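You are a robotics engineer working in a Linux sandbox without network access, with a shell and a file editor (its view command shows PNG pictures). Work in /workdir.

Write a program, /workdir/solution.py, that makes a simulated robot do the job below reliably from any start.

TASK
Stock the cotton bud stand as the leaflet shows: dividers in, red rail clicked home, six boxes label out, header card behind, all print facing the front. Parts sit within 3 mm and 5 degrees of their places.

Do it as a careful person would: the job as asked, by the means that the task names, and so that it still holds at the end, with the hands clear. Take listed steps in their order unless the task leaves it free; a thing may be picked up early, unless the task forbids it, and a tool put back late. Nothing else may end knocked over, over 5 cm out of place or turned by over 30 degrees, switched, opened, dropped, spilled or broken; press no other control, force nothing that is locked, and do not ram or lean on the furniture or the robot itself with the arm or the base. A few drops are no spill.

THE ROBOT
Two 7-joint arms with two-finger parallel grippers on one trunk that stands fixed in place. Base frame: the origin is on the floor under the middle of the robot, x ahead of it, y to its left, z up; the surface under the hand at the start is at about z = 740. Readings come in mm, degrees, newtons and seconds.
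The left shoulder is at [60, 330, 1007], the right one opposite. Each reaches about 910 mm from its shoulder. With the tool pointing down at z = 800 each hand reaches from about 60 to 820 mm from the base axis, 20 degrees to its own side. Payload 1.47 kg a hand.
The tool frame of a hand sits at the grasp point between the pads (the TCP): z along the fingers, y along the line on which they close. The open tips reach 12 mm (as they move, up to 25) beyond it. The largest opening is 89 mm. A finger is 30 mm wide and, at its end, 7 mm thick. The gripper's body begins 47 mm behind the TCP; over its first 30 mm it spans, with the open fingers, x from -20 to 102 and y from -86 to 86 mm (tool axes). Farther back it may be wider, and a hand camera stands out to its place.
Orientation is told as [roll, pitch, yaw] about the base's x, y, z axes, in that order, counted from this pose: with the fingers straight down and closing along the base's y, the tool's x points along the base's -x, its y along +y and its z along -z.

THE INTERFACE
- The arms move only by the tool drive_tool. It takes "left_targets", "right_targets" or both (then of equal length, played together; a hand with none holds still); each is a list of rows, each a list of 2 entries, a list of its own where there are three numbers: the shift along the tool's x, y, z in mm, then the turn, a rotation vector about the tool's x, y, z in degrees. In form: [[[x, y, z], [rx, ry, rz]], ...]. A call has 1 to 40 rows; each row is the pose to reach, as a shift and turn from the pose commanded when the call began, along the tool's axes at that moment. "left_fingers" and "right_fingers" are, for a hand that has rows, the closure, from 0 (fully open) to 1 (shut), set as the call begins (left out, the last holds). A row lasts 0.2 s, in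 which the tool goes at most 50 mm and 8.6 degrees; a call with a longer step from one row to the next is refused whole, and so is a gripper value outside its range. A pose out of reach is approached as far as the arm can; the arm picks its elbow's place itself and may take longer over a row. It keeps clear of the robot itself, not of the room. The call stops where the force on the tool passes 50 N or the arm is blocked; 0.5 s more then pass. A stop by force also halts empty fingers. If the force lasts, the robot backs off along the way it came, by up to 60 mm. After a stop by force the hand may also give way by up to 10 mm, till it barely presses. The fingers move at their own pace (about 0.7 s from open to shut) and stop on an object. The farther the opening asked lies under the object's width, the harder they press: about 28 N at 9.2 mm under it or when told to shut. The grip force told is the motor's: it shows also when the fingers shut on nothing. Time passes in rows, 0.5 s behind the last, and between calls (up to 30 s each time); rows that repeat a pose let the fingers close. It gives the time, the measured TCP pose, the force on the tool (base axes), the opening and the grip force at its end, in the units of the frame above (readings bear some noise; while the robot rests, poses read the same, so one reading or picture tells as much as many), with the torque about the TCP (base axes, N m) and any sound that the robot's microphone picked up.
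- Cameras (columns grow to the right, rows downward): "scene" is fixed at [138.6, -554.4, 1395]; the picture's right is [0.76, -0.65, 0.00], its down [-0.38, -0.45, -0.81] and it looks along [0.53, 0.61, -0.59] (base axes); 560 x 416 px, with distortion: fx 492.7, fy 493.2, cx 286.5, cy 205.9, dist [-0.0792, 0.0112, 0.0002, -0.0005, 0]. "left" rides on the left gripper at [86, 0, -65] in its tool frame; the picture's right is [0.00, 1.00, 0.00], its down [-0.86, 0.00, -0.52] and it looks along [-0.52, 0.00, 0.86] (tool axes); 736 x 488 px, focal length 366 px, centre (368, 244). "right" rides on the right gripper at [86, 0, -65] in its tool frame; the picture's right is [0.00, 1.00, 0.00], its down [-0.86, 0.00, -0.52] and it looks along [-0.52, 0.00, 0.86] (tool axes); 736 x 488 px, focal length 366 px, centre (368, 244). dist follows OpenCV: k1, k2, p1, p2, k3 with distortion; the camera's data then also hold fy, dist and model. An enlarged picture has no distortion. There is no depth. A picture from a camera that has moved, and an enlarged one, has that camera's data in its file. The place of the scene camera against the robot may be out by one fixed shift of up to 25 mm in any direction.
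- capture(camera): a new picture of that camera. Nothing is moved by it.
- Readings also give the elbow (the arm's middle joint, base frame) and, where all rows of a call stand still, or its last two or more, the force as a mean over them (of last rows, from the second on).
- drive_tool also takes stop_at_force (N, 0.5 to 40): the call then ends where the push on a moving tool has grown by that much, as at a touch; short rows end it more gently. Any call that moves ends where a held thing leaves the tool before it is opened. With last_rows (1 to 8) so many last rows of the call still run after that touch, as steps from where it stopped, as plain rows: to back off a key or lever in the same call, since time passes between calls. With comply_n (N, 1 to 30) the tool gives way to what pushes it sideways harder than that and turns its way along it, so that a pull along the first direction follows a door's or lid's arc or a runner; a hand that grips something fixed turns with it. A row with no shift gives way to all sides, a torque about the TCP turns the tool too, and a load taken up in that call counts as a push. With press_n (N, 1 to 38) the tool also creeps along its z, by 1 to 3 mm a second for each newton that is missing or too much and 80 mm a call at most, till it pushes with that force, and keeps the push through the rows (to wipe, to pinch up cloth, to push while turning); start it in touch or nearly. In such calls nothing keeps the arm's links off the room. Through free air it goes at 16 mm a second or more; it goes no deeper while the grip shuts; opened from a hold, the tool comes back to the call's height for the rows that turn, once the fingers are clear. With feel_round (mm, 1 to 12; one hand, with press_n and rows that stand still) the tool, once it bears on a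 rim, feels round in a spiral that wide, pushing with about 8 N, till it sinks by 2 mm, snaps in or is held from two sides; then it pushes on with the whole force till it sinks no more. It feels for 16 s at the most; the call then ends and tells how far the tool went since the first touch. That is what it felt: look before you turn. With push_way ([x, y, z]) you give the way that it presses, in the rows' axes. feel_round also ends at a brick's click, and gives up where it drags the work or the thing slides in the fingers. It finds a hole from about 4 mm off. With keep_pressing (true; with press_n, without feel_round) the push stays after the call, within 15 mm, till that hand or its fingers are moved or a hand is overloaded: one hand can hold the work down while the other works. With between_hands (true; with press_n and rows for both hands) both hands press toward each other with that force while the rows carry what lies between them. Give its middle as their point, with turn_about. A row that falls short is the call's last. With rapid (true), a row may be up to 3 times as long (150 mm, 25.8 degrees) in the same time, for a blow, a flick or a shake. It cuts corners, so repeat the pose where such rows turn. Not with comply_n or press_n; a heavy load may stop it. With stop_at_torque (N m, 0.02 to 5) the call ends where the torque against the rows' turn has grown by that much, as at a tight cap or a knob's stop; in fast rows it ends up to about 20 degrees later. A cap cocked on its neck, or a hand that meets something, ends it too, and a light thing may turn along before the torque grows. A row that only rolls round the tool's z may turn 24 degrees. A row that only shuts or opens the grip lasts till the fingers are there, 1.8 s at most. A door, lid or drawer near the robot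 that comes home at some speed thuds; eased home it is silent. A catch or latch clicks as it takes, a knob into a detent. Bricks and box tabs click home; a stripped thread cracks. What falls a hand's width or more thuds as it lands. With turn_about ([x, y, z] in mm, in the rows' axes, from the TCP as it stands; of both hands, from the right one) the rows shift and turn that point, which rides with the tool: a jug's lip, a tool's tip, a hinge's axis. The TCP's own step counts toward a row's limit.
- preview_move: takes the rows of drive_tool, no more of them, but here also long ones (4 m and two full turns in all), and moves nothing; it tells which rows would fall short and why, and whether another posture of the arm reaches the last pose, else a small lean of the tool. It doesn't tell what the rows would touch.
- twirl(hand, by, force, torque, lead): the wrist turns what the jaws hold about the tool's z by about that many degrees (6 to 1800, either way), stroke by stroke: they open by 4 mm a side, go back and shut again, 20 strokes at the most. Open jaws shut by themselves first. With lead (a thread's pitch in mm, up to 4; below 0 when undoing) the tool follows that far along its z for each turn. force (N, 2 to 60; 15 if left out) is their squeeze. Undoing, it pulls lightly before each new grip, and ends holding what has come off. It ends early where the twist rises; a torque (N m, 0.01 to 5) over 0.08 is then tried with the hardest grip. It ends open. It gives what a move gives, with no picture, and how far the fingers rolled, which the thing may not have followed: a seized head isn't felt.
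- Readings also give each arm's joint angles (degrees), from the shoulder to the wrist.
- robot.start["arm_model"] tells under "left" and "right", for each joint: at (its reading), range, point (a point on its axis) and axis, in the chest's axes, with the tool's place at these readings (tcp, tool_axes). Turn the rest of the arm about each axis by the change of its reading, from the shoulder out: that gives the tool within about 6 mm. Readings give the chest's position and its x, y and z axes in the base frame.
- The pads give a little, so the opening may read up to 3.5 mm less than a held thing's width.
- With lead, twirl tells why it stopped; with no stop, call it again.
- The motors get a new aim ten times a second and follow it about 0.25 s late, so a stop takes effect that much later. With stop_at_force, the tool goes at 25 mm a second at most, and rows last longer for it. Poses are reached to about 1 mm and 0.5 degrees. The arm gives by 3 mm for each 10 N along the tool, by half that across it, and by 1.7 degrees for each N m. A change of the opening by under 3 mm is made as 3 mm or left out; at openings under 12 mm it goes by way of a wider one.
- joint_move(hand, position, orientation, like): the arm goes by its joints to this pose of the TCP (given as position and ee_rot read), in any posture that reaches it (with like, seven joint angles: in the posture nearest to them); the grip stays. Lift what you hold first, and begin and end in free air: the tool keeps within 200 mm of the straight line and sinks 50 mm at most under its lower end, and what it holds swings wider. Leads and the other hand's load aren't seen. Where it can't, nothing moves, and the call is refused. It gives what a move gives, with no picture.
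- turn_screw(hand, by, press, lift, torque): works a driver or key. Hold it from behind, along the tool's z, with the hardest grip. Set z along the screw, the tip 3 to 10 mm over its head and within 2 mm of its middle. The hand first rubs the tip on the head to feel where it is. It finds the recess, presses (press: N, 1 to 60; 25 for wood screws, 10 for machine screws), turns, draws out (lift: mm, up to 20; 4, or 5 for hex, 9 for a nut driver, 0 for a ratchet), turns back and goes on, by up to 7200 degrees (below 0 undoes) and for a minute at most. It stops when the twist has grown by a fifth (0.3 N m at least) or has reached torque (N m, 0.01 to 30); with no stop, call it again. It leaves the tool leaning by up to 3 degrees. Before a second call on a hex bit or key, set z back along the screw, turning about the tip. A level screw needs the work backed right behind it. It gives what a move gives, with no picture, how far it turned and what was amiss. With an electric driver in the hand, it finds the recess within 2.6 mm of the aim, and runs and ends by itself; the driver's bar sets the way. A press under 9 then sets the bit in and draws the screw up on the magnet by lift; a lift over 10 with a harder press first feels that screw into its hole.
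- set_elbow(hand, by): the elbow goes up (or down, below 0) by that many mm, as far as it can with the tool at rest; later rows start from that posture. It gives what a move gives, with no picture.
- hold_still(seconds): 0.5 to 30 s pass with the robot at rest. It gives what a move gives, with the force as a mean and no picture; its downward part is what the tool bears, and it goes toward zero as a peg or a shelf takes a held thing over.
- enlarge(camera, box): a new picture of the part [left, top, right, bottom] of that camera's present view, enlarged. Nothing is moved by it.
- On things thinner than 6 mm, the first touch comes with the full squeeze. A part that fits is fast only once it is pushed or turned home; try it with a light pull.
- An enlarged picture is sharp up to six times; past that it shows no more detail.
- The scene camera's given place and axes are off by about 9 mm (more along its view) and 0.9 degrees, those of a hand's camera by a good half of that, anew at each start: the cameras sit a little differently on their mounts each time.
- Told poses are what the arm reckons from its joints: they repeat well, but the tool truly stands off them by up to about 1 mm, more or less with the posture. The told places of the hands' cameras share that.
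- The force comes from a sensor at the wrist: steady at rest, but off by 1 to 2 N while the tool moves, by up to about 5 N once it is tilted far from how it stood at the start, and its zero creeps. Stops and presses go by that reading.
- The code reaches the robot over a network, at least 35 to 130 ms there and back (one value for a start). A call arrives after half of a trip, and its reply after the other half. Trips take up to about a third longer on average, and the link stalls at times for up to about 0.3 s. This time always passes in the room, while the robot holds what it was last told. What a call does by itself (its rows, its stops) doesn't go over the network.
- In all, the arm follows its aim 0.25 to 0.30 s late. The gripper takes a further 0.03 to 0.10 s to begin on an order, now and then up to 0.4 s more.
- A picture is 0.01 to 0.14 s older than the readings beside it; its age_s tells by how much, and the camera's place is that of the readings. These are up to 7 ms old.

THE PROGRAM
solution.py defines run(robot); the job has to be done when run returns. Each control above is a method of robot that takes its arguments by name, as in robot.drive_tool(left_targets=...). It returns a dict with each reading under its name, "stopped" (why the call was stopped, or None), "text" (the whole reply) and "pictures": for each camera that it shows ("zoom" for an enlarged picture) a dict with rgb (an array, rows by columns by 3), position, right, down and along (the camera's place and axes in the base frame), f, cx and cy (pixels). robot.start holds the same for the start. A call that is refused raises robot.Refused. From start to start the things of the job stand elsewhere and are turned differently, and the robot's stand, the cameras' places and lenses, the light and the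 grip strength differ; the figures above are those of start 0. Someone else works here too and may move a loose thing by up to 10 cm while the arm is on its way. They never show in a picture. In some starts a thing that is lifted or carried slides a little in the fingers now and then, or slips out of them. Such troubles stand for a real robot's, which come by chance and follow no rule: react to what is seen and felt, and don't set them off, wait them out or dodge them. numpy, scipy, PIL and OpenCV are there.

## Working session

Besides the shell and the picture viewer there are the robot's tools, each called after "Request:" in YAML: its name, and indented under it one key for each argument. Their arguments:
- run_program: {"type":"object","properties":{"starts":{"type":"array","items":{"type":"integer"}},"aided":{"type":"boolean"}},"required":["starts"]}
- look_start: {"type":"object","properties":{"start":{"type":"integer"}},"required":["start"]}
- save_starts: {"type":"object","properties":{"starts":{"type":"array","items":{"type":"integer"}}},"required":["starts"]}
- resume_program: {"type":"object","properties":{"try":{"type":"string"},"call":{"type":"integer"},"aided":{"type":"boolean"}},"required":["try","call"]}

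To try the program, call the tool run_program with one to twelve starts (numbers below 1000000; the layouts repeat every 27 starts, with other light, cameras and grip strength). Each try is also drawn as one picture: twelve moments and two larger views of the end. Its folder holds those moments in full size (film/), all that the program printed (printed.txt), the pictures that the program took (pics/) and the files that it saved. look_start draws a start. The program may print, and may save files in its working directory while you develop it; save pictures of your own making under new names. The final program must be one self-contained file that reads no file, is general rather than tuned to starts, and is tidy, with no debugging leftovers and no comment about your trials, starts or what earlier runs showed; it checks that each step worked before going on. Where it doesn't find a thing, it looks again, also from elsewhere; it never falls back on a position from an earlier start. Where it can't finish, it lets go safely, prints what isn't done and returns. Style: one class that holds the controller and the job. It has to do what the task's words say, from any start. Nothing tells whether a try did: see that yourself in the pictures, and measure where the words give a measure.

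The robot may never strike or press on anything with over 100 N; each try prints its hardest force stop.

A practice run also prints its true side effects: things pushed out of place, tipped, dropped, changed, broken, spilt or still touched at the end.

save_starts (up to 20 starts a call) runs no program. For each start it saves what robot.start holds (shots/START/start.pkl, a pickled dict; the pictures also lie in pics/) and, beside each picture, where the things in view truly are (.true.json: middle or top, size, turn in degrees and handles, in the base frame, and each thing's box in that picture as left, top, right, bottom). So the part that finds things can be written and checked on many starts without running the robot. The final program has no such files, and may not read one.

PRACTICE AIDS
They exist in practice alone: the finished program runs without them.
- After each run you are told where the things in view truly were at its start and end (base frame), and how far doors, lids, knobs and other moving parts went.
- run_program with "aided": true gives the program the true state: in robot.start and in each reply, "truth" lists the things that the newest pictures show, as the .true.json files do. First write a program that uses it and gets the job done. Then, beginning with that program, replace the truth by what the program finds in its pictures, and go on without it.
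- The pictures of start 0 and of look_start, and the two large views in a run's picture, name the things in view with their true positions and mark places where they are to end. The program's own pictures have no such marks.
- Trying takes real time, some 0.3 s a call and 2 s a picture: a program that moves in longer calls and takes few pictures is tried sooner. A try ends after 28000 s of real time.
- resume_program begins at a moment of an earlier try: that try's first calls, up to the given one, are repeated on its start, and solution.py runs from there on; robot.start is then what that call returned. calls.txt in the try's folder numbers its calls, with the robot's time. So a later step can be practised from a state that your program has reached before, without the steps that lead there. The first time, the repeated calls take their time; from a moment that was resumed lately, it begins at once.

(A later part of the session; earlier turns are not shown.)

```bash
cd /workdir; cat > lay.py <<'E'
import json,pickle,numpy as np,cv2
def truth(s):
    T={}
    for c in ['scene','left','right']:
        for t in json.load(open(f'shots/{s}/pics/000_{c}.true.json'))['things']:
            T[(t['name'],tuple(t['centre']))]=t
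    return list(T.values())
if __name__=='__main__':
    ims=[]
    for s in range(30):
        d=pickle.load(open(f'shots/{s}/start.pkl','rb'))
        im=np.full((200,400,3),255,np.uint8)
        f=lambda x,y:(int(200-y*0.28),int(200-(x-280)*0.28))
        for t in truth(s):
            c=np.array(t['centre'][:2]);a=np.radians(t['yaw']);u=np.array([np.cos(a),np.sin(a)]);v=np.array([-u[1],u[0]])
            P=[f(*(c+i*u*t['size'][0]/2+j*v*t['size'][1]/2)) for i,j in[(1,1),(1,-1),(-1,-1),(-1,1)]]
            cv2.polylines(im,[np.array(P)],True,(0,0,0) if 'box' not in t['name'] else (255,0,0))
            if 'box' in t['name'] or 'header' in t['name'] or 'rail'==t['name'][-4:] or 'bud stand' in t['name'] or 'lane' in t['name']: cv2.line(im,f(*c),f(*(c-v*40)),(0,0,255))
        for h in ['left','right']: cv2.circle(im,f(*d[h+'_position'][:2]),4,(0,150,0))
        cv2.putText(im,str(s),(3,15),0,.5,(0,0,0)); cv2.rectangle(im,(0,0),(399,199),(128,128,128))
        ims.append(im)
    cv2.imwrite('lay.png',np.vstack([np.hstack(ims[i:i+5]) for i in range(0,30,5)]))
    import collections
    R=collections.defaultdict(list)
    for s in range(40):
        for t in truth(s):
            R[t['name']].append(t['centre']+[t['yaw']]+t['size'])
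    for k,v in R.items():
        v=np.array(v);print(k,len(v),v.min(0),v.max(0))
    for s in range(40):
        d=pickle.load(open(f'shots/{s}/start.pkl','rb'))
        print(s,d['left_position'],d['left_joint angles'],d['right_position'],d['right_joint angles'],d['pictures']['scene']['position'],d['pictures']['scene']['f'])
E
python3 lay.py
```

```text
cotton bud stand 40 [ 624.  -57.  780. -100.  349.  161.   80.] [753. 151. 780. -84. 349. 161.  80.]
lane divider 79 [ 484. -449.  798.  -30.  127.    4.  105.] [768. 548. 798.  30. 127.   4. 105.]
header card 40 [514. 379. 841. -29. 200.   4. 190.] [764. 594. 841.  26. 200.   4. 190.]
new bud box 240 [ 410. -354.  778. -177.  107.   43.   76.] [852. 440. 778. 177. 107.  43.  76.]
price rail 40 [ 455.  -41.  761. -107.  338.    6.   32.] [569. 141. 761. -67. 338.   6.  32.]
rail rest 32 [ 455.  -41.  747. -107.  360.   40.   14.] [569. 141. 747. -67. 360.  40.  14.]
large wash carton 9 [400. 678. 807. -96.  44.  44. 135.] [450. 828. 807. -96.  44.  44. 135.]
price card 9 [ 290.  680.  776. -180.   70.    3.   62.] [340. 830. 776. 180.  70.   3.  62.]
price card rest 9 [ 290.  680.  751. -180.   90.   40.   22.] [ 340.  830.  751. -180.   90.   40.   22.]
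small cream carton 7 [ 500.  680.  785. -177.   66.   40.   90.] [ 550.  780.  785. -177.   66.   40.   90.]
almond tester 21 [ 520. -585.  792.  -10.   44.   44.  105.] [ 570. -385.  792.  -10.   44.   44.  105.]
wild fig tester 13 [ 605. -575.  792.  -78.   44.   44.  105.] [ 655. -375.  792.  -78.   44.   44.  105.]
divider rest 15 [ 484. -449.  755.  -30.  150.   50.   30.] [ 742. -267.  755.   30.  150.   50.   30.]
olive leaf tester 1 [ 690. -585.  792. -110.   44.   44.  105.] [ 690. -585.  792. -110.   44.   44.  105.]
card rest 16 [517. 358. 755. -19. 220.  75.  30.] [736. 568. 755.  26. 220.  75.  30.]
almond ticket 6 [ 480. -685.  771.  -90.   60.    3.   52.] [ 530. -535.  771.  -90.   60.    3.   52.]
wild fig ticket 6 [ 480. -760.  771.  -90.   60.    3.   52.] [ 530. -610.  771.  -90.   60.    3.   52.]
ticket rest 4 [ 480. -760.  751.  -90.  240.   40.   22.] [ 530. -610.  751.  -90.  240.   40.   22.]
tester stand 3 [ 595. -710.  757.  -90.  290.  124.   34.] [ 645. -610.  757.  -90.  290.  124.   34.]
bamboo tray 1 [393. 848. 755. -90. 212. 297.  30.] [393. 848. 755. -90. 212. 297.  30.]
0 [417.2, 199.2, 1031.8] [75.4, -28.9, -44.9, 124.6, -20.5, 77.6, -141.2] [384.2, -77.4, 1099.1] [42.5, -12.9, -3.9, 108.8, -0.9, 84.1, -141.3] [ 138.6 -554.4 1395. ] 492.7
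1 [339.0, 617.5, 1109.4] [-32.1, -14.9, -11.6, 108.7, -3.0, 86.0, 136.9] [445.8, -124.2, 1049.2] [45.3, -8.5, -16.0, 112.3, -2.4, 75.9, -149.9] [ 128.2  520.9 1719.1] 466.3
2 [326.1, 629.5, 1087.7] [-47.8, -15.0, -0.5, 112.7, -0.1, 82.3, 131.8] [381.2, -90.2, 1076.5] [45.3, -15.3, -7.3, 114.7, -2.0, 80.5, -141.5] [ 341.5  730.2 1684.3] 389.0
3 [451.2, 103.3, 1024.4] [27.4, -5.0, 2.6, 113.1, 0.2, 71.9, -150.0] [478.4, -304.1, 1006.8] [73.5, -25.3, -60.2, 121.1, -22.8, 73.4, -157.3] [ 382.1 -607.  1602.1] 431.1
4 [406.0, 222.1, 1078.9] [84.0, -38.9, -46.8, 119.1, -27.3, 89.8, -135.6] [374.7, -115.3, 1079.3] [55.2, -20.0, -17.2, 117.5, -5.8, 81.7, -140.1] [ 353.2 -650.2 1440.3] 408.6
5 [444.5, 295.7, 1001.4] [41.5, -20.7, -32.0, 128.6, -11.5, 69.5, -164.7] [458.9, -57.3, 1001.9] [25.4, 1.3, 9.1, 109.7, -0.2, 68.9, -145.5] [  49.3 1052.6 2215.3] 516.4
6 [413.3, 296.2, 1042.7] [29.0, -26.0, -19.0, 128.0, -8.6, 76.8, -166.1] [368.6, -132.7, 1080.5] [60.5, -23.9, -22.1, 119.7, -8.8, 82.7, -138.8] [ 289.2  884.9 1438.2] 449.8
7 [411.4, 211.4, 1036.6] [37.9, -21.9, -16.1, 126.2, -6.3, 75.1, -155.5] [437.7, -149.6, 1030.2] [83.3, -19.3, -50.4, 118.3, -15.4, 75.0, -141.3] [ 379.   608.  1665.8] 351.3
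8 [460.0, 243.9, 1016.0] [74.9, -24.3, -53.7, 121.8, -20.2, 74.1, -150.5] [447.2, -119.5, 1057.7] [41.8, -7.8, -12.3, 110.3, -1.7, 77.3, -150.1] [ 448.6  695.9 1574. ] 340.6
9 [339.2, 616.5, 1089.6] [-54.7, -15.2, 7.7, 112.4, 2.0, 82.8, 132.4] [421.2, -191.8, 1043.8] [82.1, -30.2, -48.7, 121.5, -22.6, 80.3, -138.4] [ 239.   632.7 1708.9] 477.6
10 [411.8, 211.2, 1085.1] [37.2, -21.5, -14.9, 118.0, -5.5, 82.8, -156.0] [451.8, -665.9, 1006.5] [-37.5, 7.6, -3.4, 101.2, 0.6, 71.2, 139.0] [ 326.7 -765.5 1642.9] 516.4
11 [392.4, 245.5, 1108.8] [34.8, -26.7, -15.2, 118.1, -6.8, 87.8, -158.6] [373.8, -116.9, 1100.2] [59.7, -20.3, -20.5, 114.0, -7.0, 85.3, -139.1] [  -34.5 -1200.9  1745. ] 516.4
12 [295.9, 653.6, 1109.6] [-15.2, -17.7, -31.9, 108.5, -9.2, 86.7, 134.6] [441.4, -140.0, 1038.3] [83.4, -17.1, -50.1, 115.9, -13.4, 75.6, -142.1] [ 284.8 -923.2 1603.2] 516.4
13 [427.7, 177.7, 1080.1] [38.9, -16.2, -13.9, 114.5, -4.0, 81.2, -153.8] [430.4, -233.3, 1031.4] [93.1, -45.2, -57.0, 122.4, -36.5, 87.1, -131.9] [  34.8 -969.1 2153. ] 516.4
14 [380.4, 263.8, 1109.5] [45.6, -32.1, -23.7, 119.9, -12.4, 90.0, -154.8] [500.7, -598.4, 1019.6] [-4.7, 8.4, -28.8, 99.2, 4.3, 73.6, 145.7] [ 194.4 1150.6 1643.8] 516.4
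15 [580.5, 281.2, 1000.5] [119.8, -32.8, -97.2, 98.7, -33.2, 78.7, -151.4] [341.3, -615.4, 1042.7] [-54.4, -15.5, 7.8, 120.3, 2.2, 74.9, 132.5] [ 220.7 -713.7 1645.1] 516.4
16 [418.7, 197.9, 1055.5] [79.0, -30.0, -46.1, 120.5, -21.4, 81.9, -139.8] [384.8, -73.6, 1075.6] [39.2, -12.7, -0.8, 112.5, -0.2, 80.2, -141.5] [ 385.5 -556.1 1534.1] 420.5
17 [438.4, 150.6, 1046.0] [82.9, -19.5, -49.5, 116.0, -15.1, 77.3, -141.5] [345.3, -611.7, 1107.6] [-41.9, -14.5, -2.3, 109.0, -0.6, 85.5, 135.9] [ 253.2 -642.7 1732.2] 496.6
18 [405.1, 223.5, 1085.6] [36.5, -23.6, -15.2, 119.6, -6.1, 83.3, -156.8] [443.8, -131.4, 1019.5] [54.1, -9.7, -24.9, 117.7, -4.3, 71.2, -149.0] [ 154.2 1458.9 1743.5] 516.4
19 [410.0, 214.5, 1087.0] [84.8, -36.9, -47.2, 116.8, -26.1, 90.1, -135.9] [454.0, -89.7, 1042.0] [25.9, -3.5, 5.2, 108.5, 0.4, 75.0, -149.0] [ 330.7  696.3 1609.2] 416.5
20 [446.8, 672.1, 1004.6] [-38.2, 7.7, -3.5, 101.4, 0.4, 70.8, 138.3] [345.8, -610.5, 1073.6] [-41.7, -15.1, -2.4, 115.1, -0.6, 80.2, 135.9] [ 124.2 -586.4 1739.9] 504.5
21 [436.0, 155.1, 1010.3] [39.6, -12.2, -13.5, 122.4, -3.0, 69.6, -152.4] [484.9, -231.5, 1000.3] [92.2, -25.9, -68.5, 118.5, -25.2, 73.2, -146.4] [ 227.4 -742.6 1387.1] 447.1
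22 [321.4, 632.9, 1067.9] [-30.4, -16.0, -16.2, 116.1, -4.5, 79.4, 134.8] [473.6, -639.0, 1010.9] [-22.1, 7.9, -15.7, 100.5, 2.3, 72.0, 141.5] [ 240.8 -748.9 1689.9] 516.4
23 [315.4, 638.4, 1049.5] [-31.0, -16.0, -16.8, 119.1, -4.7, 76.3, 133.9] [385.9, -563.1, 1059.5] [-43.9, -15.5, 7.2, 117.6, 1.9, 77.7, 142.5] [ 176.4  754.6 2108.6] 516.4
24 [452.2, 99.9, 1009.1] [27.2, -4.2, 3.2, 114.6, 0.2, 69.6, -149.7] [412.6, -208.8, 1055.5] [79.6, -33.5, -46.3, 121.8, -23.7, 83.4, -138.6] [ 366.5   42.4 1792.3] 428.4
25 [376.8, 269.7, 1104.2] [75.1, -45.1, -39.8, 120.1, -27.1, 96.7, -138.7] [385.1, -71.9, 1081.9] [39.6, -12.2, -1.0, 111.0, -0.4, 81.3, -141.2] [ -45.5 -824.7 2133. ] 516.4
26 [335.6, 620.4, 1021.9] [-55.1, -15.1, 7.7, 123.4, 2.1, 71.6, 131.5] [435.2, -157.5, 1056.9] [85.7, -22.7, -50.9, 115.2, -17.8, 80.0, -139.7] [ 158.2  615.1 1658.8] 490.6
27 [382.2, 260.2, 1092.9] [82.7, -48.3, -43.3, 120.7, -31.2, 97.3, -133.7] [377.5, -104.1, 1108.6] [46.4, -17.0, -9.0, 110.8, -2.6, 85.9, -142.1] [ -12.3 -753.5 2246.3] 516.4
28 [411.3, 212.8, 1024.9] [37.8, -22.0, -16.4, 128.2, -6.4, 73.1, -155.6] [368.9, -132.4, 1087.7] [59.8, -23.7, -21.5, 118.5, -8.5, 83.7, -139.1] [ 411.1 -620.7 1498.6] 413.8
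29 [542.2, 345.7, 1004.9] [100.8, -41.0, -81.0, 106.6, -40.7, 83.2, -151.5] [444.0, -129.8, 1011.5] [53.7, -9.3, -24.5, 118.7, -4.1, 69.8, -149.1] [-121.4 -876.2 2076.3] 516.4
30 [377.6, 103.8, 1087.9] [39.1, -17.1, -3.0, 114.6, -0.9, 82.5, -143.7] [428.5, -262.6, 1095.2] [89.1, -43.7, -51.8, 113.4, -33.0, 96.0, -137.4] [ 280.1  600.2 1528.4] 419.8
31 [457.2, 256.0, 1021.2] [73.4, -26.0, -52.9, 122.0, -21.2, 75.4, -150.9] [378.7, -99.6, 1076.7] [53.4, -17.3, -14.9, 116.0, -4.4, 80.8, -140.1] [ 340.8 -410.8 1669.9] 354.6
32 [410.2, 301.3, 1102.7] [80.5, -46.4, -47.2, 115.6, -32.5, 98.4, -141.5] [387.2, -57.5, 1099.7] [36.4, -9.9, 3.0, 105.8, 0.5, 84.1, -140.7] [ 309.1  770.4 1534.7] 386.7
33 [416.9, 200.6, 1061.5] [38.1, -20.1, -15.1, 120.7, -5.2, 78.7, -155.1] [442.7, -134.7, 1016.1] [57.5, -10.6, -28.2, 118.8, -5.3, 70.6, -148.6] [ 253.9 -602.8 1425.9] 428.3
34 [392.2, 245.2, 1098.2] [83.7, -44.2, -44.4, 118.2, -29.4, 95.7, -134.6] [446.4, -121.6, 1035.8] [45.7, -8.1, -16.2, 114.0, -2.4, 73.7, -149.7] [ 341.3  592.1 1666.2] 355.9
35 [321.9, 633.1, 1033.2] [-57.2, -15.3, 7.1, 121.7, 1.9, 73.4, 129.1] [369.9, -129.3, 1072.7] [61.4, -23.5, -22.9, 120.5, -9.1, 81.4, -138.4] [ 358.9  685.5 1727.9] 381.7
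36 [339.3, 617.1, 1109.9] [-54.8, -14.7, 7.6, 108.6, 1.9, 85.9, 132.5] [371.0, -125.6, 1078.5] [61.0, -22.7, -22.2, 119.1, -8.6, 82.1, -138.5] [ 393.  -725.7 1421.9] 446.4
37 [426.7, 179.1, 1052.7] [39.3, -16.6, -14.6, 119.3, -4.2, 76.8, -153.8] [436.8, -153.4, 999.9] [83.4, -19.5, -51.9, 123.1, -16.3, 70.0, -141.1] [-239.7 1204.8 1751.3] 516.4
38 [426.9, 178.4, 1059.7] [39.2, -16.5, -14.4, 118.1, -4.1, 78.0, -153.8] [432.7, -165.8, 1075.7] [84.7, -23.8, -49.4, 113.0, -18.1, 83.4, -139.9] [ 150.6  745.4 1362.2] 439.1
39 [440.2, 302.3, 1042.0] [69.6, -34.3, -50.7, 122.3, -26.1, 82.0, -151.6] [374.4, -114.3, 1090.8] [60.5, -20.2, -21.1, 115.3, -7.2, 83.9, -138.7] [  90.5  740.8 1351. ] 510.9
```

View /workdir/lay.png

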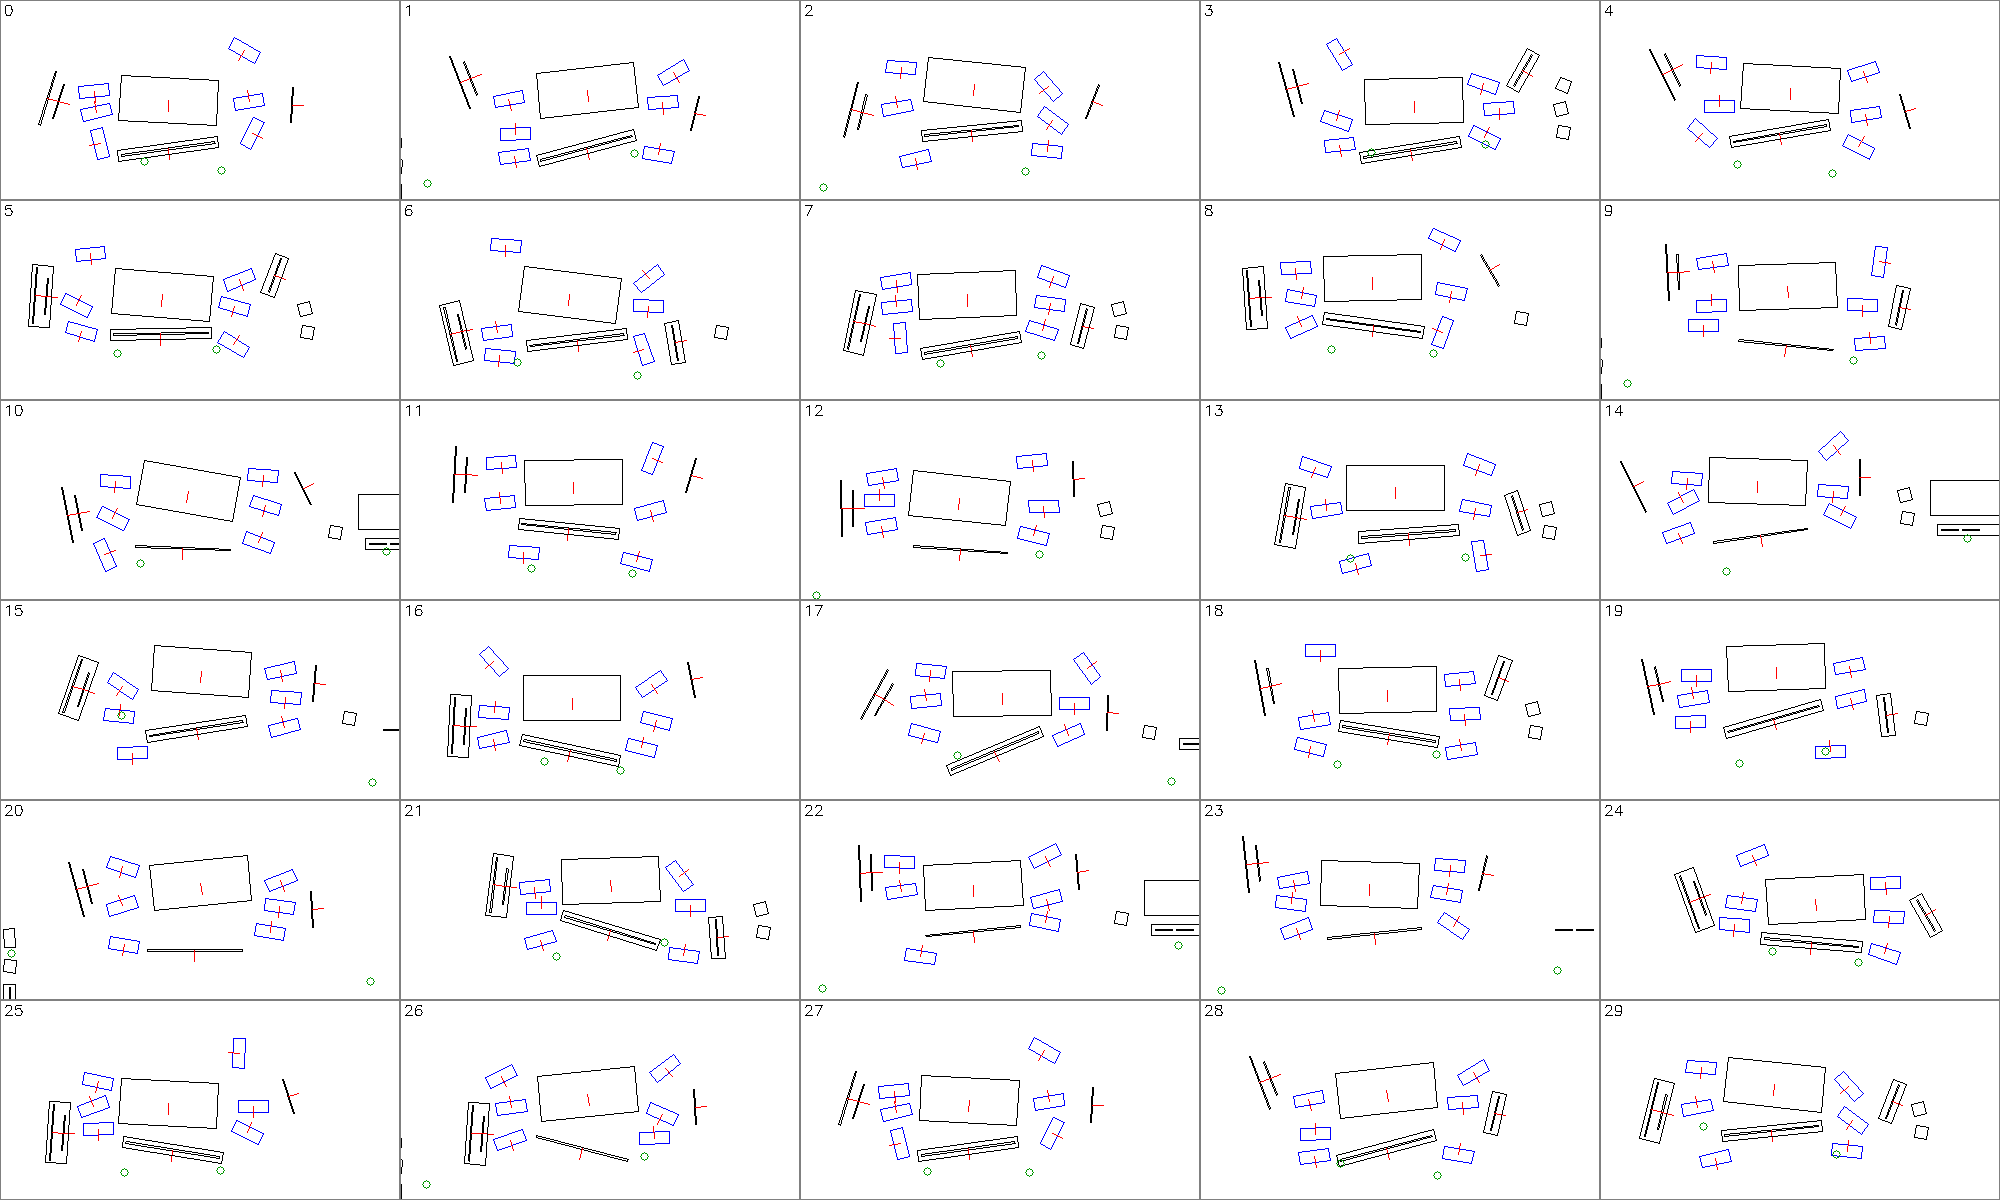

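```bash
cd /workdir; mkdir -p dev; cat > dev/base.py <<'E'
import numpy as np, cv2, pickle
from scipy.spatial.transform import Rotation as Rot
R0=np.diag([-1.,1,-1])
def rpy(r): return Rot.from_euler('xyz',r,degrees=True).as_matrix()@R0
class B:
    def __init__(s,robot):
        s.r=robot; s.last=robot.start; s.n=0
        s.cmd={h:(np.array(s.last[h+'_position']),rpy(s.last[h+'_ee_rot'])) for h in('left','right')}
    def meas(s,h): return np.array(s.last[h+'_position']),rpy(s.last[h+'_ee_rot'])
    def go(s,h,p,R,fing=None,step=45,astep=8,**kw):
        p0,Q=s.cmd[h]; p=np.array(p,float)
        d=Q.T@(p-p0); w=Rot.from_matrix(Q.T@R).as_rotvec(degrees=True)
        n=int(max(1,np.ceil(np.linalg.norm(d)/step),np.ceil(np.linalg.norm(w)/astep)))
        rows=[[list(d*k/n),list(w*k/n)] for k in range(1,n+1)]
        a={h+'_targets':rows}
        if fing is not None: a[h+'_fingers']=fing
        s.last=s.r.drive_tool(**a,**kw)
        s.cmd[h]=(p,R)
        m=s.meas(h)
        print('go',h,p.round(1),'->',m[0],s.last[h+'_ee_rot'],s.last['stopped'],s.last[h+'_joint angles'],s.last[h+'_wrist_force'],s.last[h+'_grip_width'],list(s.last['pictures']))
        if s.last['stopped'] or np.linalg.norm(m[0]-p)>4: s.cmd[h]=m
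        return s.last
    def save(s,name,r,cam):
        pic=r['pictures'][cam]
        cv2.imwrite(name+'.png',pic['rgb'][:,:,::-1])
        pickle.dump({'pic':pic,'r':{k:v for k,v in r.items() if k!='pictures'}},open(name+'.pkl','wb'))
E
cat dev/base.py > solution.py; cat >> solution.py <<'E'
def run(robot):
    b=B(robot)
    b.go('right',[400,-300,1050],rpy([0,0,0]))
    r=b.go('left',[560,110,1000],rpy([0,-25,0]))
    print(r['text'])
    r=robot.capture(camera='left'); print(r['text']); b.save('a0',r,'left')
    r=b.go('left',[600,110,1000],rpy([0,-45,0]))
    r=robot.capture(camera='left'); b.save('a1',r,'left')
    for i,box in enumerate([[100,0,400,200],[340,0,640,200],[100,150,400,350],[340,150,640,350]]):
        r=robot.enlarge(camera='left',box=box); b.save(f'z{i}',r,'zoom')
    print(r['text'])
    r=robot.enlarge(camera='scene',box=[230,20,430,220]); b.save('zs',r,'zoom')
E
```

```text
(no output)
```

Request:
run_program:
  starts: [0]
  aided: true

```text
start 0: the program ran to its end; ended at 6 s after 10 calls; force stops 0; side effects: none; picture: runs/004_start0/film.png
truly, at the start (base frame, mm): cotton bud stand middle [636.0, 111.0, 780.0], turned -93.0 degrees; lane divider middle [631.0, 505.0, 798.0], turned -17.0 degrees; lane divider middle [619.0, -329.0, 798.0], turned -3.0 degrees; header card middle [643.0, 544.0, 841.0], turned -17.0 degrees; new bud box middle [482.0, 357.0, 778.0], turned -167.0 degrees; new bud box middle [593.0, 369.0, 778.0], turned 103.0 degrees; new bud box middle [668.0, 378.0, 778.0], turned -84.0 degrees; new bud box middle [518.0, -187.0, 778.0], turned -27.0 degrees; new bud box middle [630.0, -175.0, 778.0], turned 98.0 degrees; new bud box middle [814.0, -159.0, 778.0], turned -120.0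 degrees; price rail middle [463.0, 114.0, 761.0], turned -82.0 degrees; rail rest middle [463.0, 114.0, 747.0], turned -82.0 degrees
truly, at the end (base frame, mm): cotton bud stand middle [636.0, 111.0, 780.0], turned -93.0 degrees; lane divider middle [619.0, -329.0, 798.0], turned -3.0 degrees; new bud box middle [482.0, 357.0, 778.0], turned -167.0 degrees; new bud box middle [593.0, 369.0, 778.0], turned 103.0 degrees; new bud box middle [668.0, 378.0, 778.0], turned -84.0 degrees; new bud box middle [518.0, -187.0, 778.0], turned -27.0 degrees; new bud box middle [630.0, -175.0, 778.0], turned 98.0 degrees; new bud box middle [814.0, -159.0, 778.0], turned -120.0 degrees; price rail middle [463.0, 114.0, 761.0], turned -82.0 degrees; rail rest middle [463.0, 114.0, 747.0], turned -82.0 degrees; almond tester middle [520.0, -435.0, 792.0], turned -10.0 degrees; leaflet middle [872.0, 201.0, 873.0], turned -86.0 degrees; wild fig tester middle [605.0, -425.0, 792.0], turned -78.0 degrees; divider rest middle [619.0, -329.0, 755.0], turned -3.0 degrees; almond ticket middle [480.0, -585.0, 771.0], turned -90.0 degrees; olive leaf tester middle [690.0, -435.0, 792.0], turned -110.0 degrees
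go right [ 400. -300. 1050.] -> [ 399.7 -300.5 1049.7] [0.2, 0.0, 0.1] None [31.8, -29.3, -21.2, 128.7, -10.2, 79.1, -165.0] [-0.2, -0.3, -0.2] 88.7 []
go left [ 560.  110. 1000.] -> [ 560.5  109.3 1000.4] [0.1, -25.1, -0.1] None [79.0, -1.5, -51.7, 120.5, -19.6, 39.5, -140.1] [0.0, -0.1, 0.6] 88.7 []
time_s: 3.5
left_position: [560.5, 109.3, 1000.4]
left_ee_rot: [0.1, -25.1, -0.1]
left_wrist_force: [0.0, -0.1, 0.6]
left_ft_torque: [0.04, 0.03, 0.03]
left_grip_width: 88.7
left_grip_force: 0.0
left_joint angles: [79.0, -1.5, -51.7, 120.5, -19.6, 39.5, -140.1]
left_elbow: [105.2, 314.1, 1301.1]
right_position: [399.8, -300.2, 1049.9]
right_ee_rot: [0.0, 0.0, 0.0]
right_wrist_force: [0.0, 0.1, 0.0]
right_ft_torque: [-0.02, 0.0, -0.01]
right_grip_width: 88.7
right_grip_force: 0.1
right_joint angles: [31.8, -29.3, -21.1, 128.7, -10.3, 79.1, -164.8]
right_elbow: [-15.2, -399.0, 1287.0]
left joints allow a turn about the tool's z of: [30.0, -310.0]
chest position: [0.0, -0.3, 1006.9]
chest axes: [[1.0, -0.0001, 0.0], [0.0001, 1.0, 0.0], [0.0, 0.0, 1.0]]
taken
go left [ 600.  110. 1000.] -> [600.  109.7 999.5] [-0.1, -45.0, 0.3] None [74.6, 1.5, -52.0, 125.8, -55.0, 18.4, -108.9] [0.0, -0.1, 0.6] 88.7 []
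2.44 times; it has an f, cx and cy of its own
```

```bash
cd /workdir; ls -R runs/004_start0; cat runs/004_start0/calls.txt
```

```text
runs/004_start0:
a0.pkl
a0.png
a1.pkl
a1.png
calls.txt
film
film.png
pics
printed.txt
solution.py
z0.pkl
z0.png
z1.pkl
z1.png
z2.pkl
z2.png
z3.pkl
z3.png
zs.pkl
zs.png

runs/004_start0/film:
00_0s.png
01_0s.png
02_0s.png
03_5s.png
04_5s.png
05_5s.png
06_5s.png
07_5s.png
08_5s.png
09_6s.png
10_6s.png
11_6s.png

runs/004_start0/pics:
000_left.json
000_left.png
000_right.json
000_right.png
000_scene.json
000_scene.png
003_left.json
003_left.png
005_left.json
005_left.png
007_zoom.json
007_zoom.png
008_zoom.json
008_zoom.png
009_zoom.json
009_zoom.png
010_zoom.json
010_zoom.png
011_zoom.json
011_zoom.png
1 1.9 s drive_tool
2 3.5 s drive_tool
3 3.6 s capture
4 4.9 s drive_tool
5 5.1 s capture
6 5.3 s enlarge
7 5.4 s enlarge
8 5.6 s enlarge
9 5.8 s enlarge
10 5.9 s enlarge
```

View /workdir/runs/004_start0/a0.png

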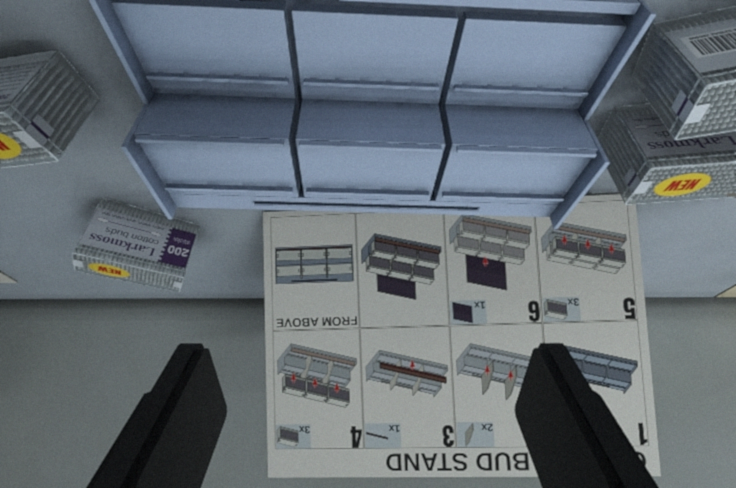

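View /workdir/runs/004_start0/a1.png

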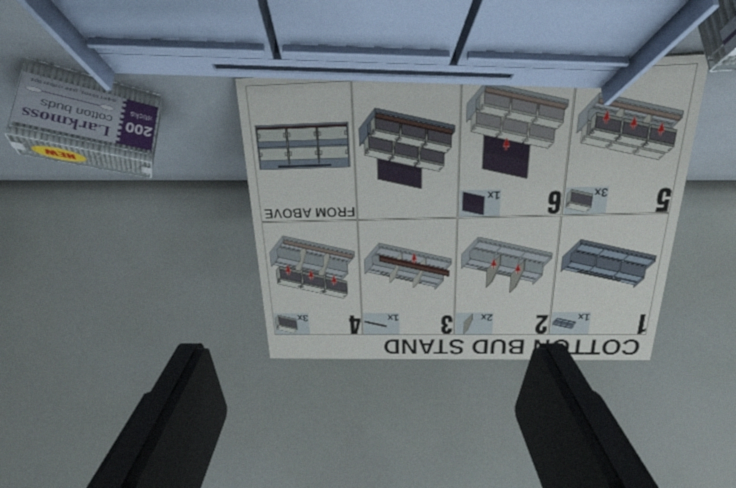

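View /workdir/runs/004_start0/zs.png

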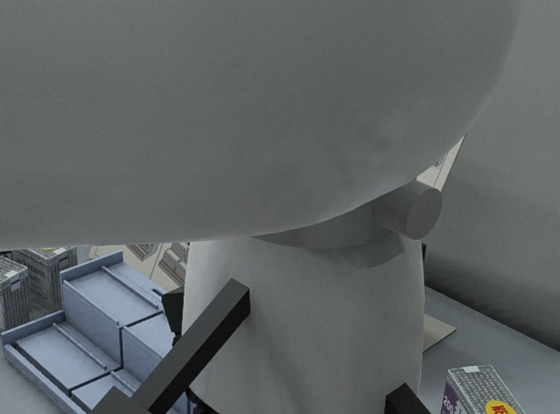

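View /workdir/runs/004_start0/film.png

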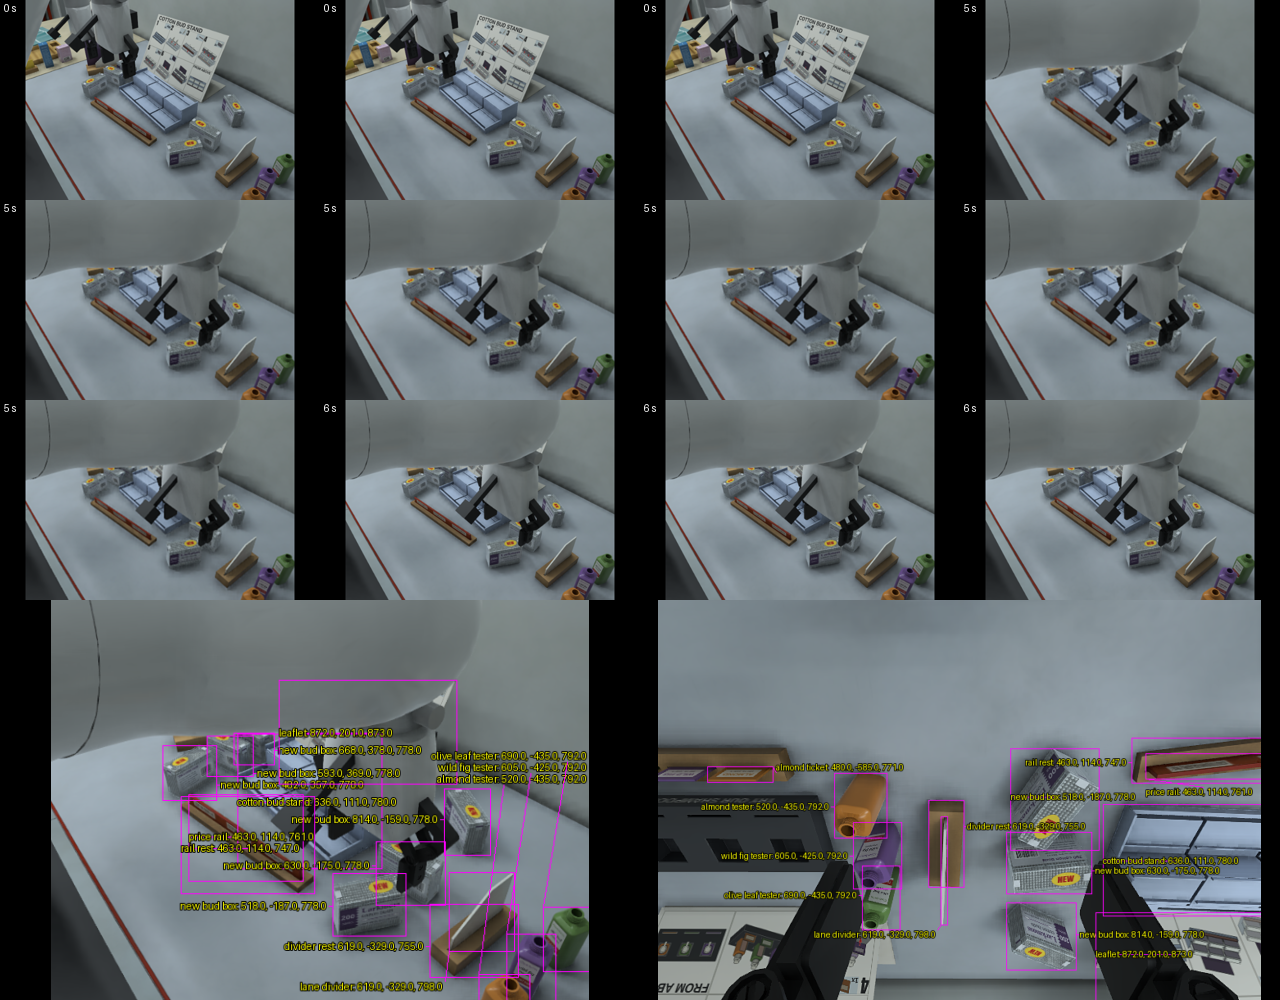

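```bash
cd /workdir; cat dev/base.py > solution.py; cat >> solution.py <<'E'
def run(robot):
    b=B(robot)
    b.go('right',[400,-400,1050],rpy([0,0,0]))
    r=b.go('left',[660,200,960],rpy([0,-45,0]))
    r=robot.capture(camera='left'); b.save('a1',r,'left')
    pic=r['pictures']['left']
    def proj(P):
        d=np.array(P)-pic['position']; return pic['cx']+pic['f']*(d@pic['right'])/(d@pic['along']),pic['cy']+pic['f']*(d@pic['down'])/(d@pic['along'])
    # panel centres from the earlier view
    import json
    for j,(x,z) in enumerate([(885,915),(850,815)]):
        for i in range(4):
            u,v=proj([x+(i-1.5)*6,201-(i-1.5)*90,z])
            r=robot.enlarge(camera='left',box=[int(u-100),int(v-66),int(u+100),int(v+66)]); b.save(f'z{j}{i}',r,'zoom')
    for k,(p,o) in enumerate([([560,111,900],[0,0,0]),([700,111,900],[0,25,0]),([630,111,900],[0,0,-90]),([520,111,860],[0,-30,0]),([620,-100,920],[0,0,80])]):
        if k==4: break
        b.go('left',p,rpy(o))
        r=robot.capture(camera='left'); b.save(f's{k}',r,'left')
E
```

```text
(no output)
```

Request:
run_program:
  starts: [0]
  aided: true

```text
start 0: the program ran to its end; ended at 17 s after 19 calls; force stops 0; side effects: none; picture: runs/005_start0/film.png
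truly, at the start (base frame, mm): cotton bud stand middle [636.0, 111.0, 780.0], turned -93.0 degrees; lane divider middle [631.0, 505.0, 798.0], turned -17.0 degrees; lane divider middle [619.0, -329.0, 798.0], turned -3.0 degrees; header card middle [643.0, 544.0, 841.0], turned -17.0 degrees; new bud box middle [482.0, 357.0, 778.0], turned -167.0 degrees; new bud box middle [593.0, 369.0, 778.0], turned 103.0 degrees; new bud box middle [668.0, 378.0, 778.0], turned -84.0 degrees; new bud box middle [518.0, -187.0, 778.0], turned -27.0 degrees; new bud box middle [630.0, -175.0, 778.0], turned 98.0 degrees; new bud box middle [814.0, -159.0, 778.0], turned -120.0 degrees; price rail middle [463.0, 114.0, 761.0], turned -82.0 degrees; rail rest middle [463.0, 114.0, 747.0], turned -82.0 degrees
truly, at the end (base frame, mm): cotton bud stand middle [636.0, 111.0, 780.0], turned -93.0 degrees; lane divider middle [619.0, -329.0, 798.0], turned -3.0 degrees; new bud box middle [593.0, 369.0, 778.0], turned 103.0 degrees; new bud box middle [668.0, 378.0, 778.0], turned -84.0 degrees; new bud box middle [518.0, -187.0, 778.0], turned -27.0 degrees; new bud box middle [630.0, -175.0, 778.0], turned 98.0 degrees; new bud box middle [814.0, -159.0, 778.0], turned -120.0 degrees; price rail middle [463.0, 114.0, 761.0], turned -82.0 degrees; rail rest middle [463.0, 114.0, 747.0], turned -82.0 degrees; almond tester middle [520.0, -435.0, 792.0], turned -10.0 degrees; wild fig tester middle [605.0, -425.0, 792.0], turned -78.0 degrees; almond ticket middle [480.0, -585.0, 771.0], turned -90.0 degrees; leaflet middle [872.0, 201.0, 873.0], turned -86.0 degrees; divider rest middle [619.0, -329.0, 755.0], turned -3.0 degrees; wild fig ticket middle [480.0, -660.0, 771.0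], turned -90.0 degrees; olive leaf tester middle [690.0, -435.0, 792.0], turned -110.0 degrees
go right [ 400. -400. 1050.] -> [ 400.2 -400.3 1049.9] [0.0, 0.0, 0.0] None [34.1, -33.0, -35.1, 127.2, -18.5, 81.3, -173.5] [0.1, 0.2, 0.5] 88.7 []
go left [660. 200. 960.] -> [660.4 200.  961.3] [0.0, -44.7, -0.1] None [62.2, 14.8, -51.3, 127.5, -9.7, -0.4, -153.9] [0.2, -0.5, 1.4] 88.7 []
go left [560. 111. 900.] -> [560.1 110.4 900.3] [-0.1, -0.3, 0.1] None [54.0, 21.1, -34.1, 105.0, 13.9, 57.7, -165.7] [0.3, 0.2, 0.1] 88.7 []
go left [700. 111. 900.] -> [656.3 111.2 900.5] [0.0, 17.1, -0.1] None [22.5, 66.8, -22.1, 23.5, 24.5, 107.9, -165.5] [-0.1, 0.2, -0.2] 88.7 []
go left [630. 111. 900.] -> [643.  112.4 899.7] [-3.5, 8.6, -44.7] None [-12.0, 85.7, 110.3, 60.0, -92.2, 118.1, -175.1] [-0.1, 0.1, 0.1] 88.7 []
go left [520. 111. 860.] -> [519.4 111.4 860.8] [-0.7, -30.0, 0.3] None [-48.6, 98.1, 102.5, 136.2, -117.1, 100.5, -99.6] [0.3, -0.1, 0.0] 88.7 []
```

```bash
cd /workdir; cat > dev/mont.py <<'E'
import sys,cv2,numpy as np
# usage: mont.py out cols scale rot files...
out,cols,sc,rot=sys.argv[1],int(sys.argv[2]),float(sys.argv[3]),int(sys.argv[4])
ims=[]
for f in sys.argv[5:]:
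    im=cv2.imread(f)
    if rot: im=im[::-1,::-1].copy()
    im=cv2.resize(im,None,fx=sc,fy=sc,interpolation=cv2.INTER_AREA if sc<1 else cv2.INTER_CUBIC)
    cv2.putText(im,'/'.join(f.split('/')[-1:])[:-4],(3,14),0,.5,(0,255,255))
    ims.append(im)
H=max(i.shape[0] for i in ims);W=max(i.shape[1] for i in ims)
ims=[cv2.copyMakeBorder(i,0,H-i.shape[0],0,W-i.shape[1],0) for i in ims]
while len(ims)%cols: ims.append(np.zeros_like(ims[0]))
cv2.imwrite(out,np.vstack([np.hstack(ims[i:i+cols]) for i in range(0,len(ims),cols)]))
E
cd runs/005_start0; python3 ../../dev/mont.py ../../m.png 2 1 1 z0?.png;  python3 ../../dev/mont.py ../../m2.png 2 1 1 z1?.png; python3 ../../dev/mont.py ../../m3.png 2 1 1 s?.png
```

```text
(no output)
```

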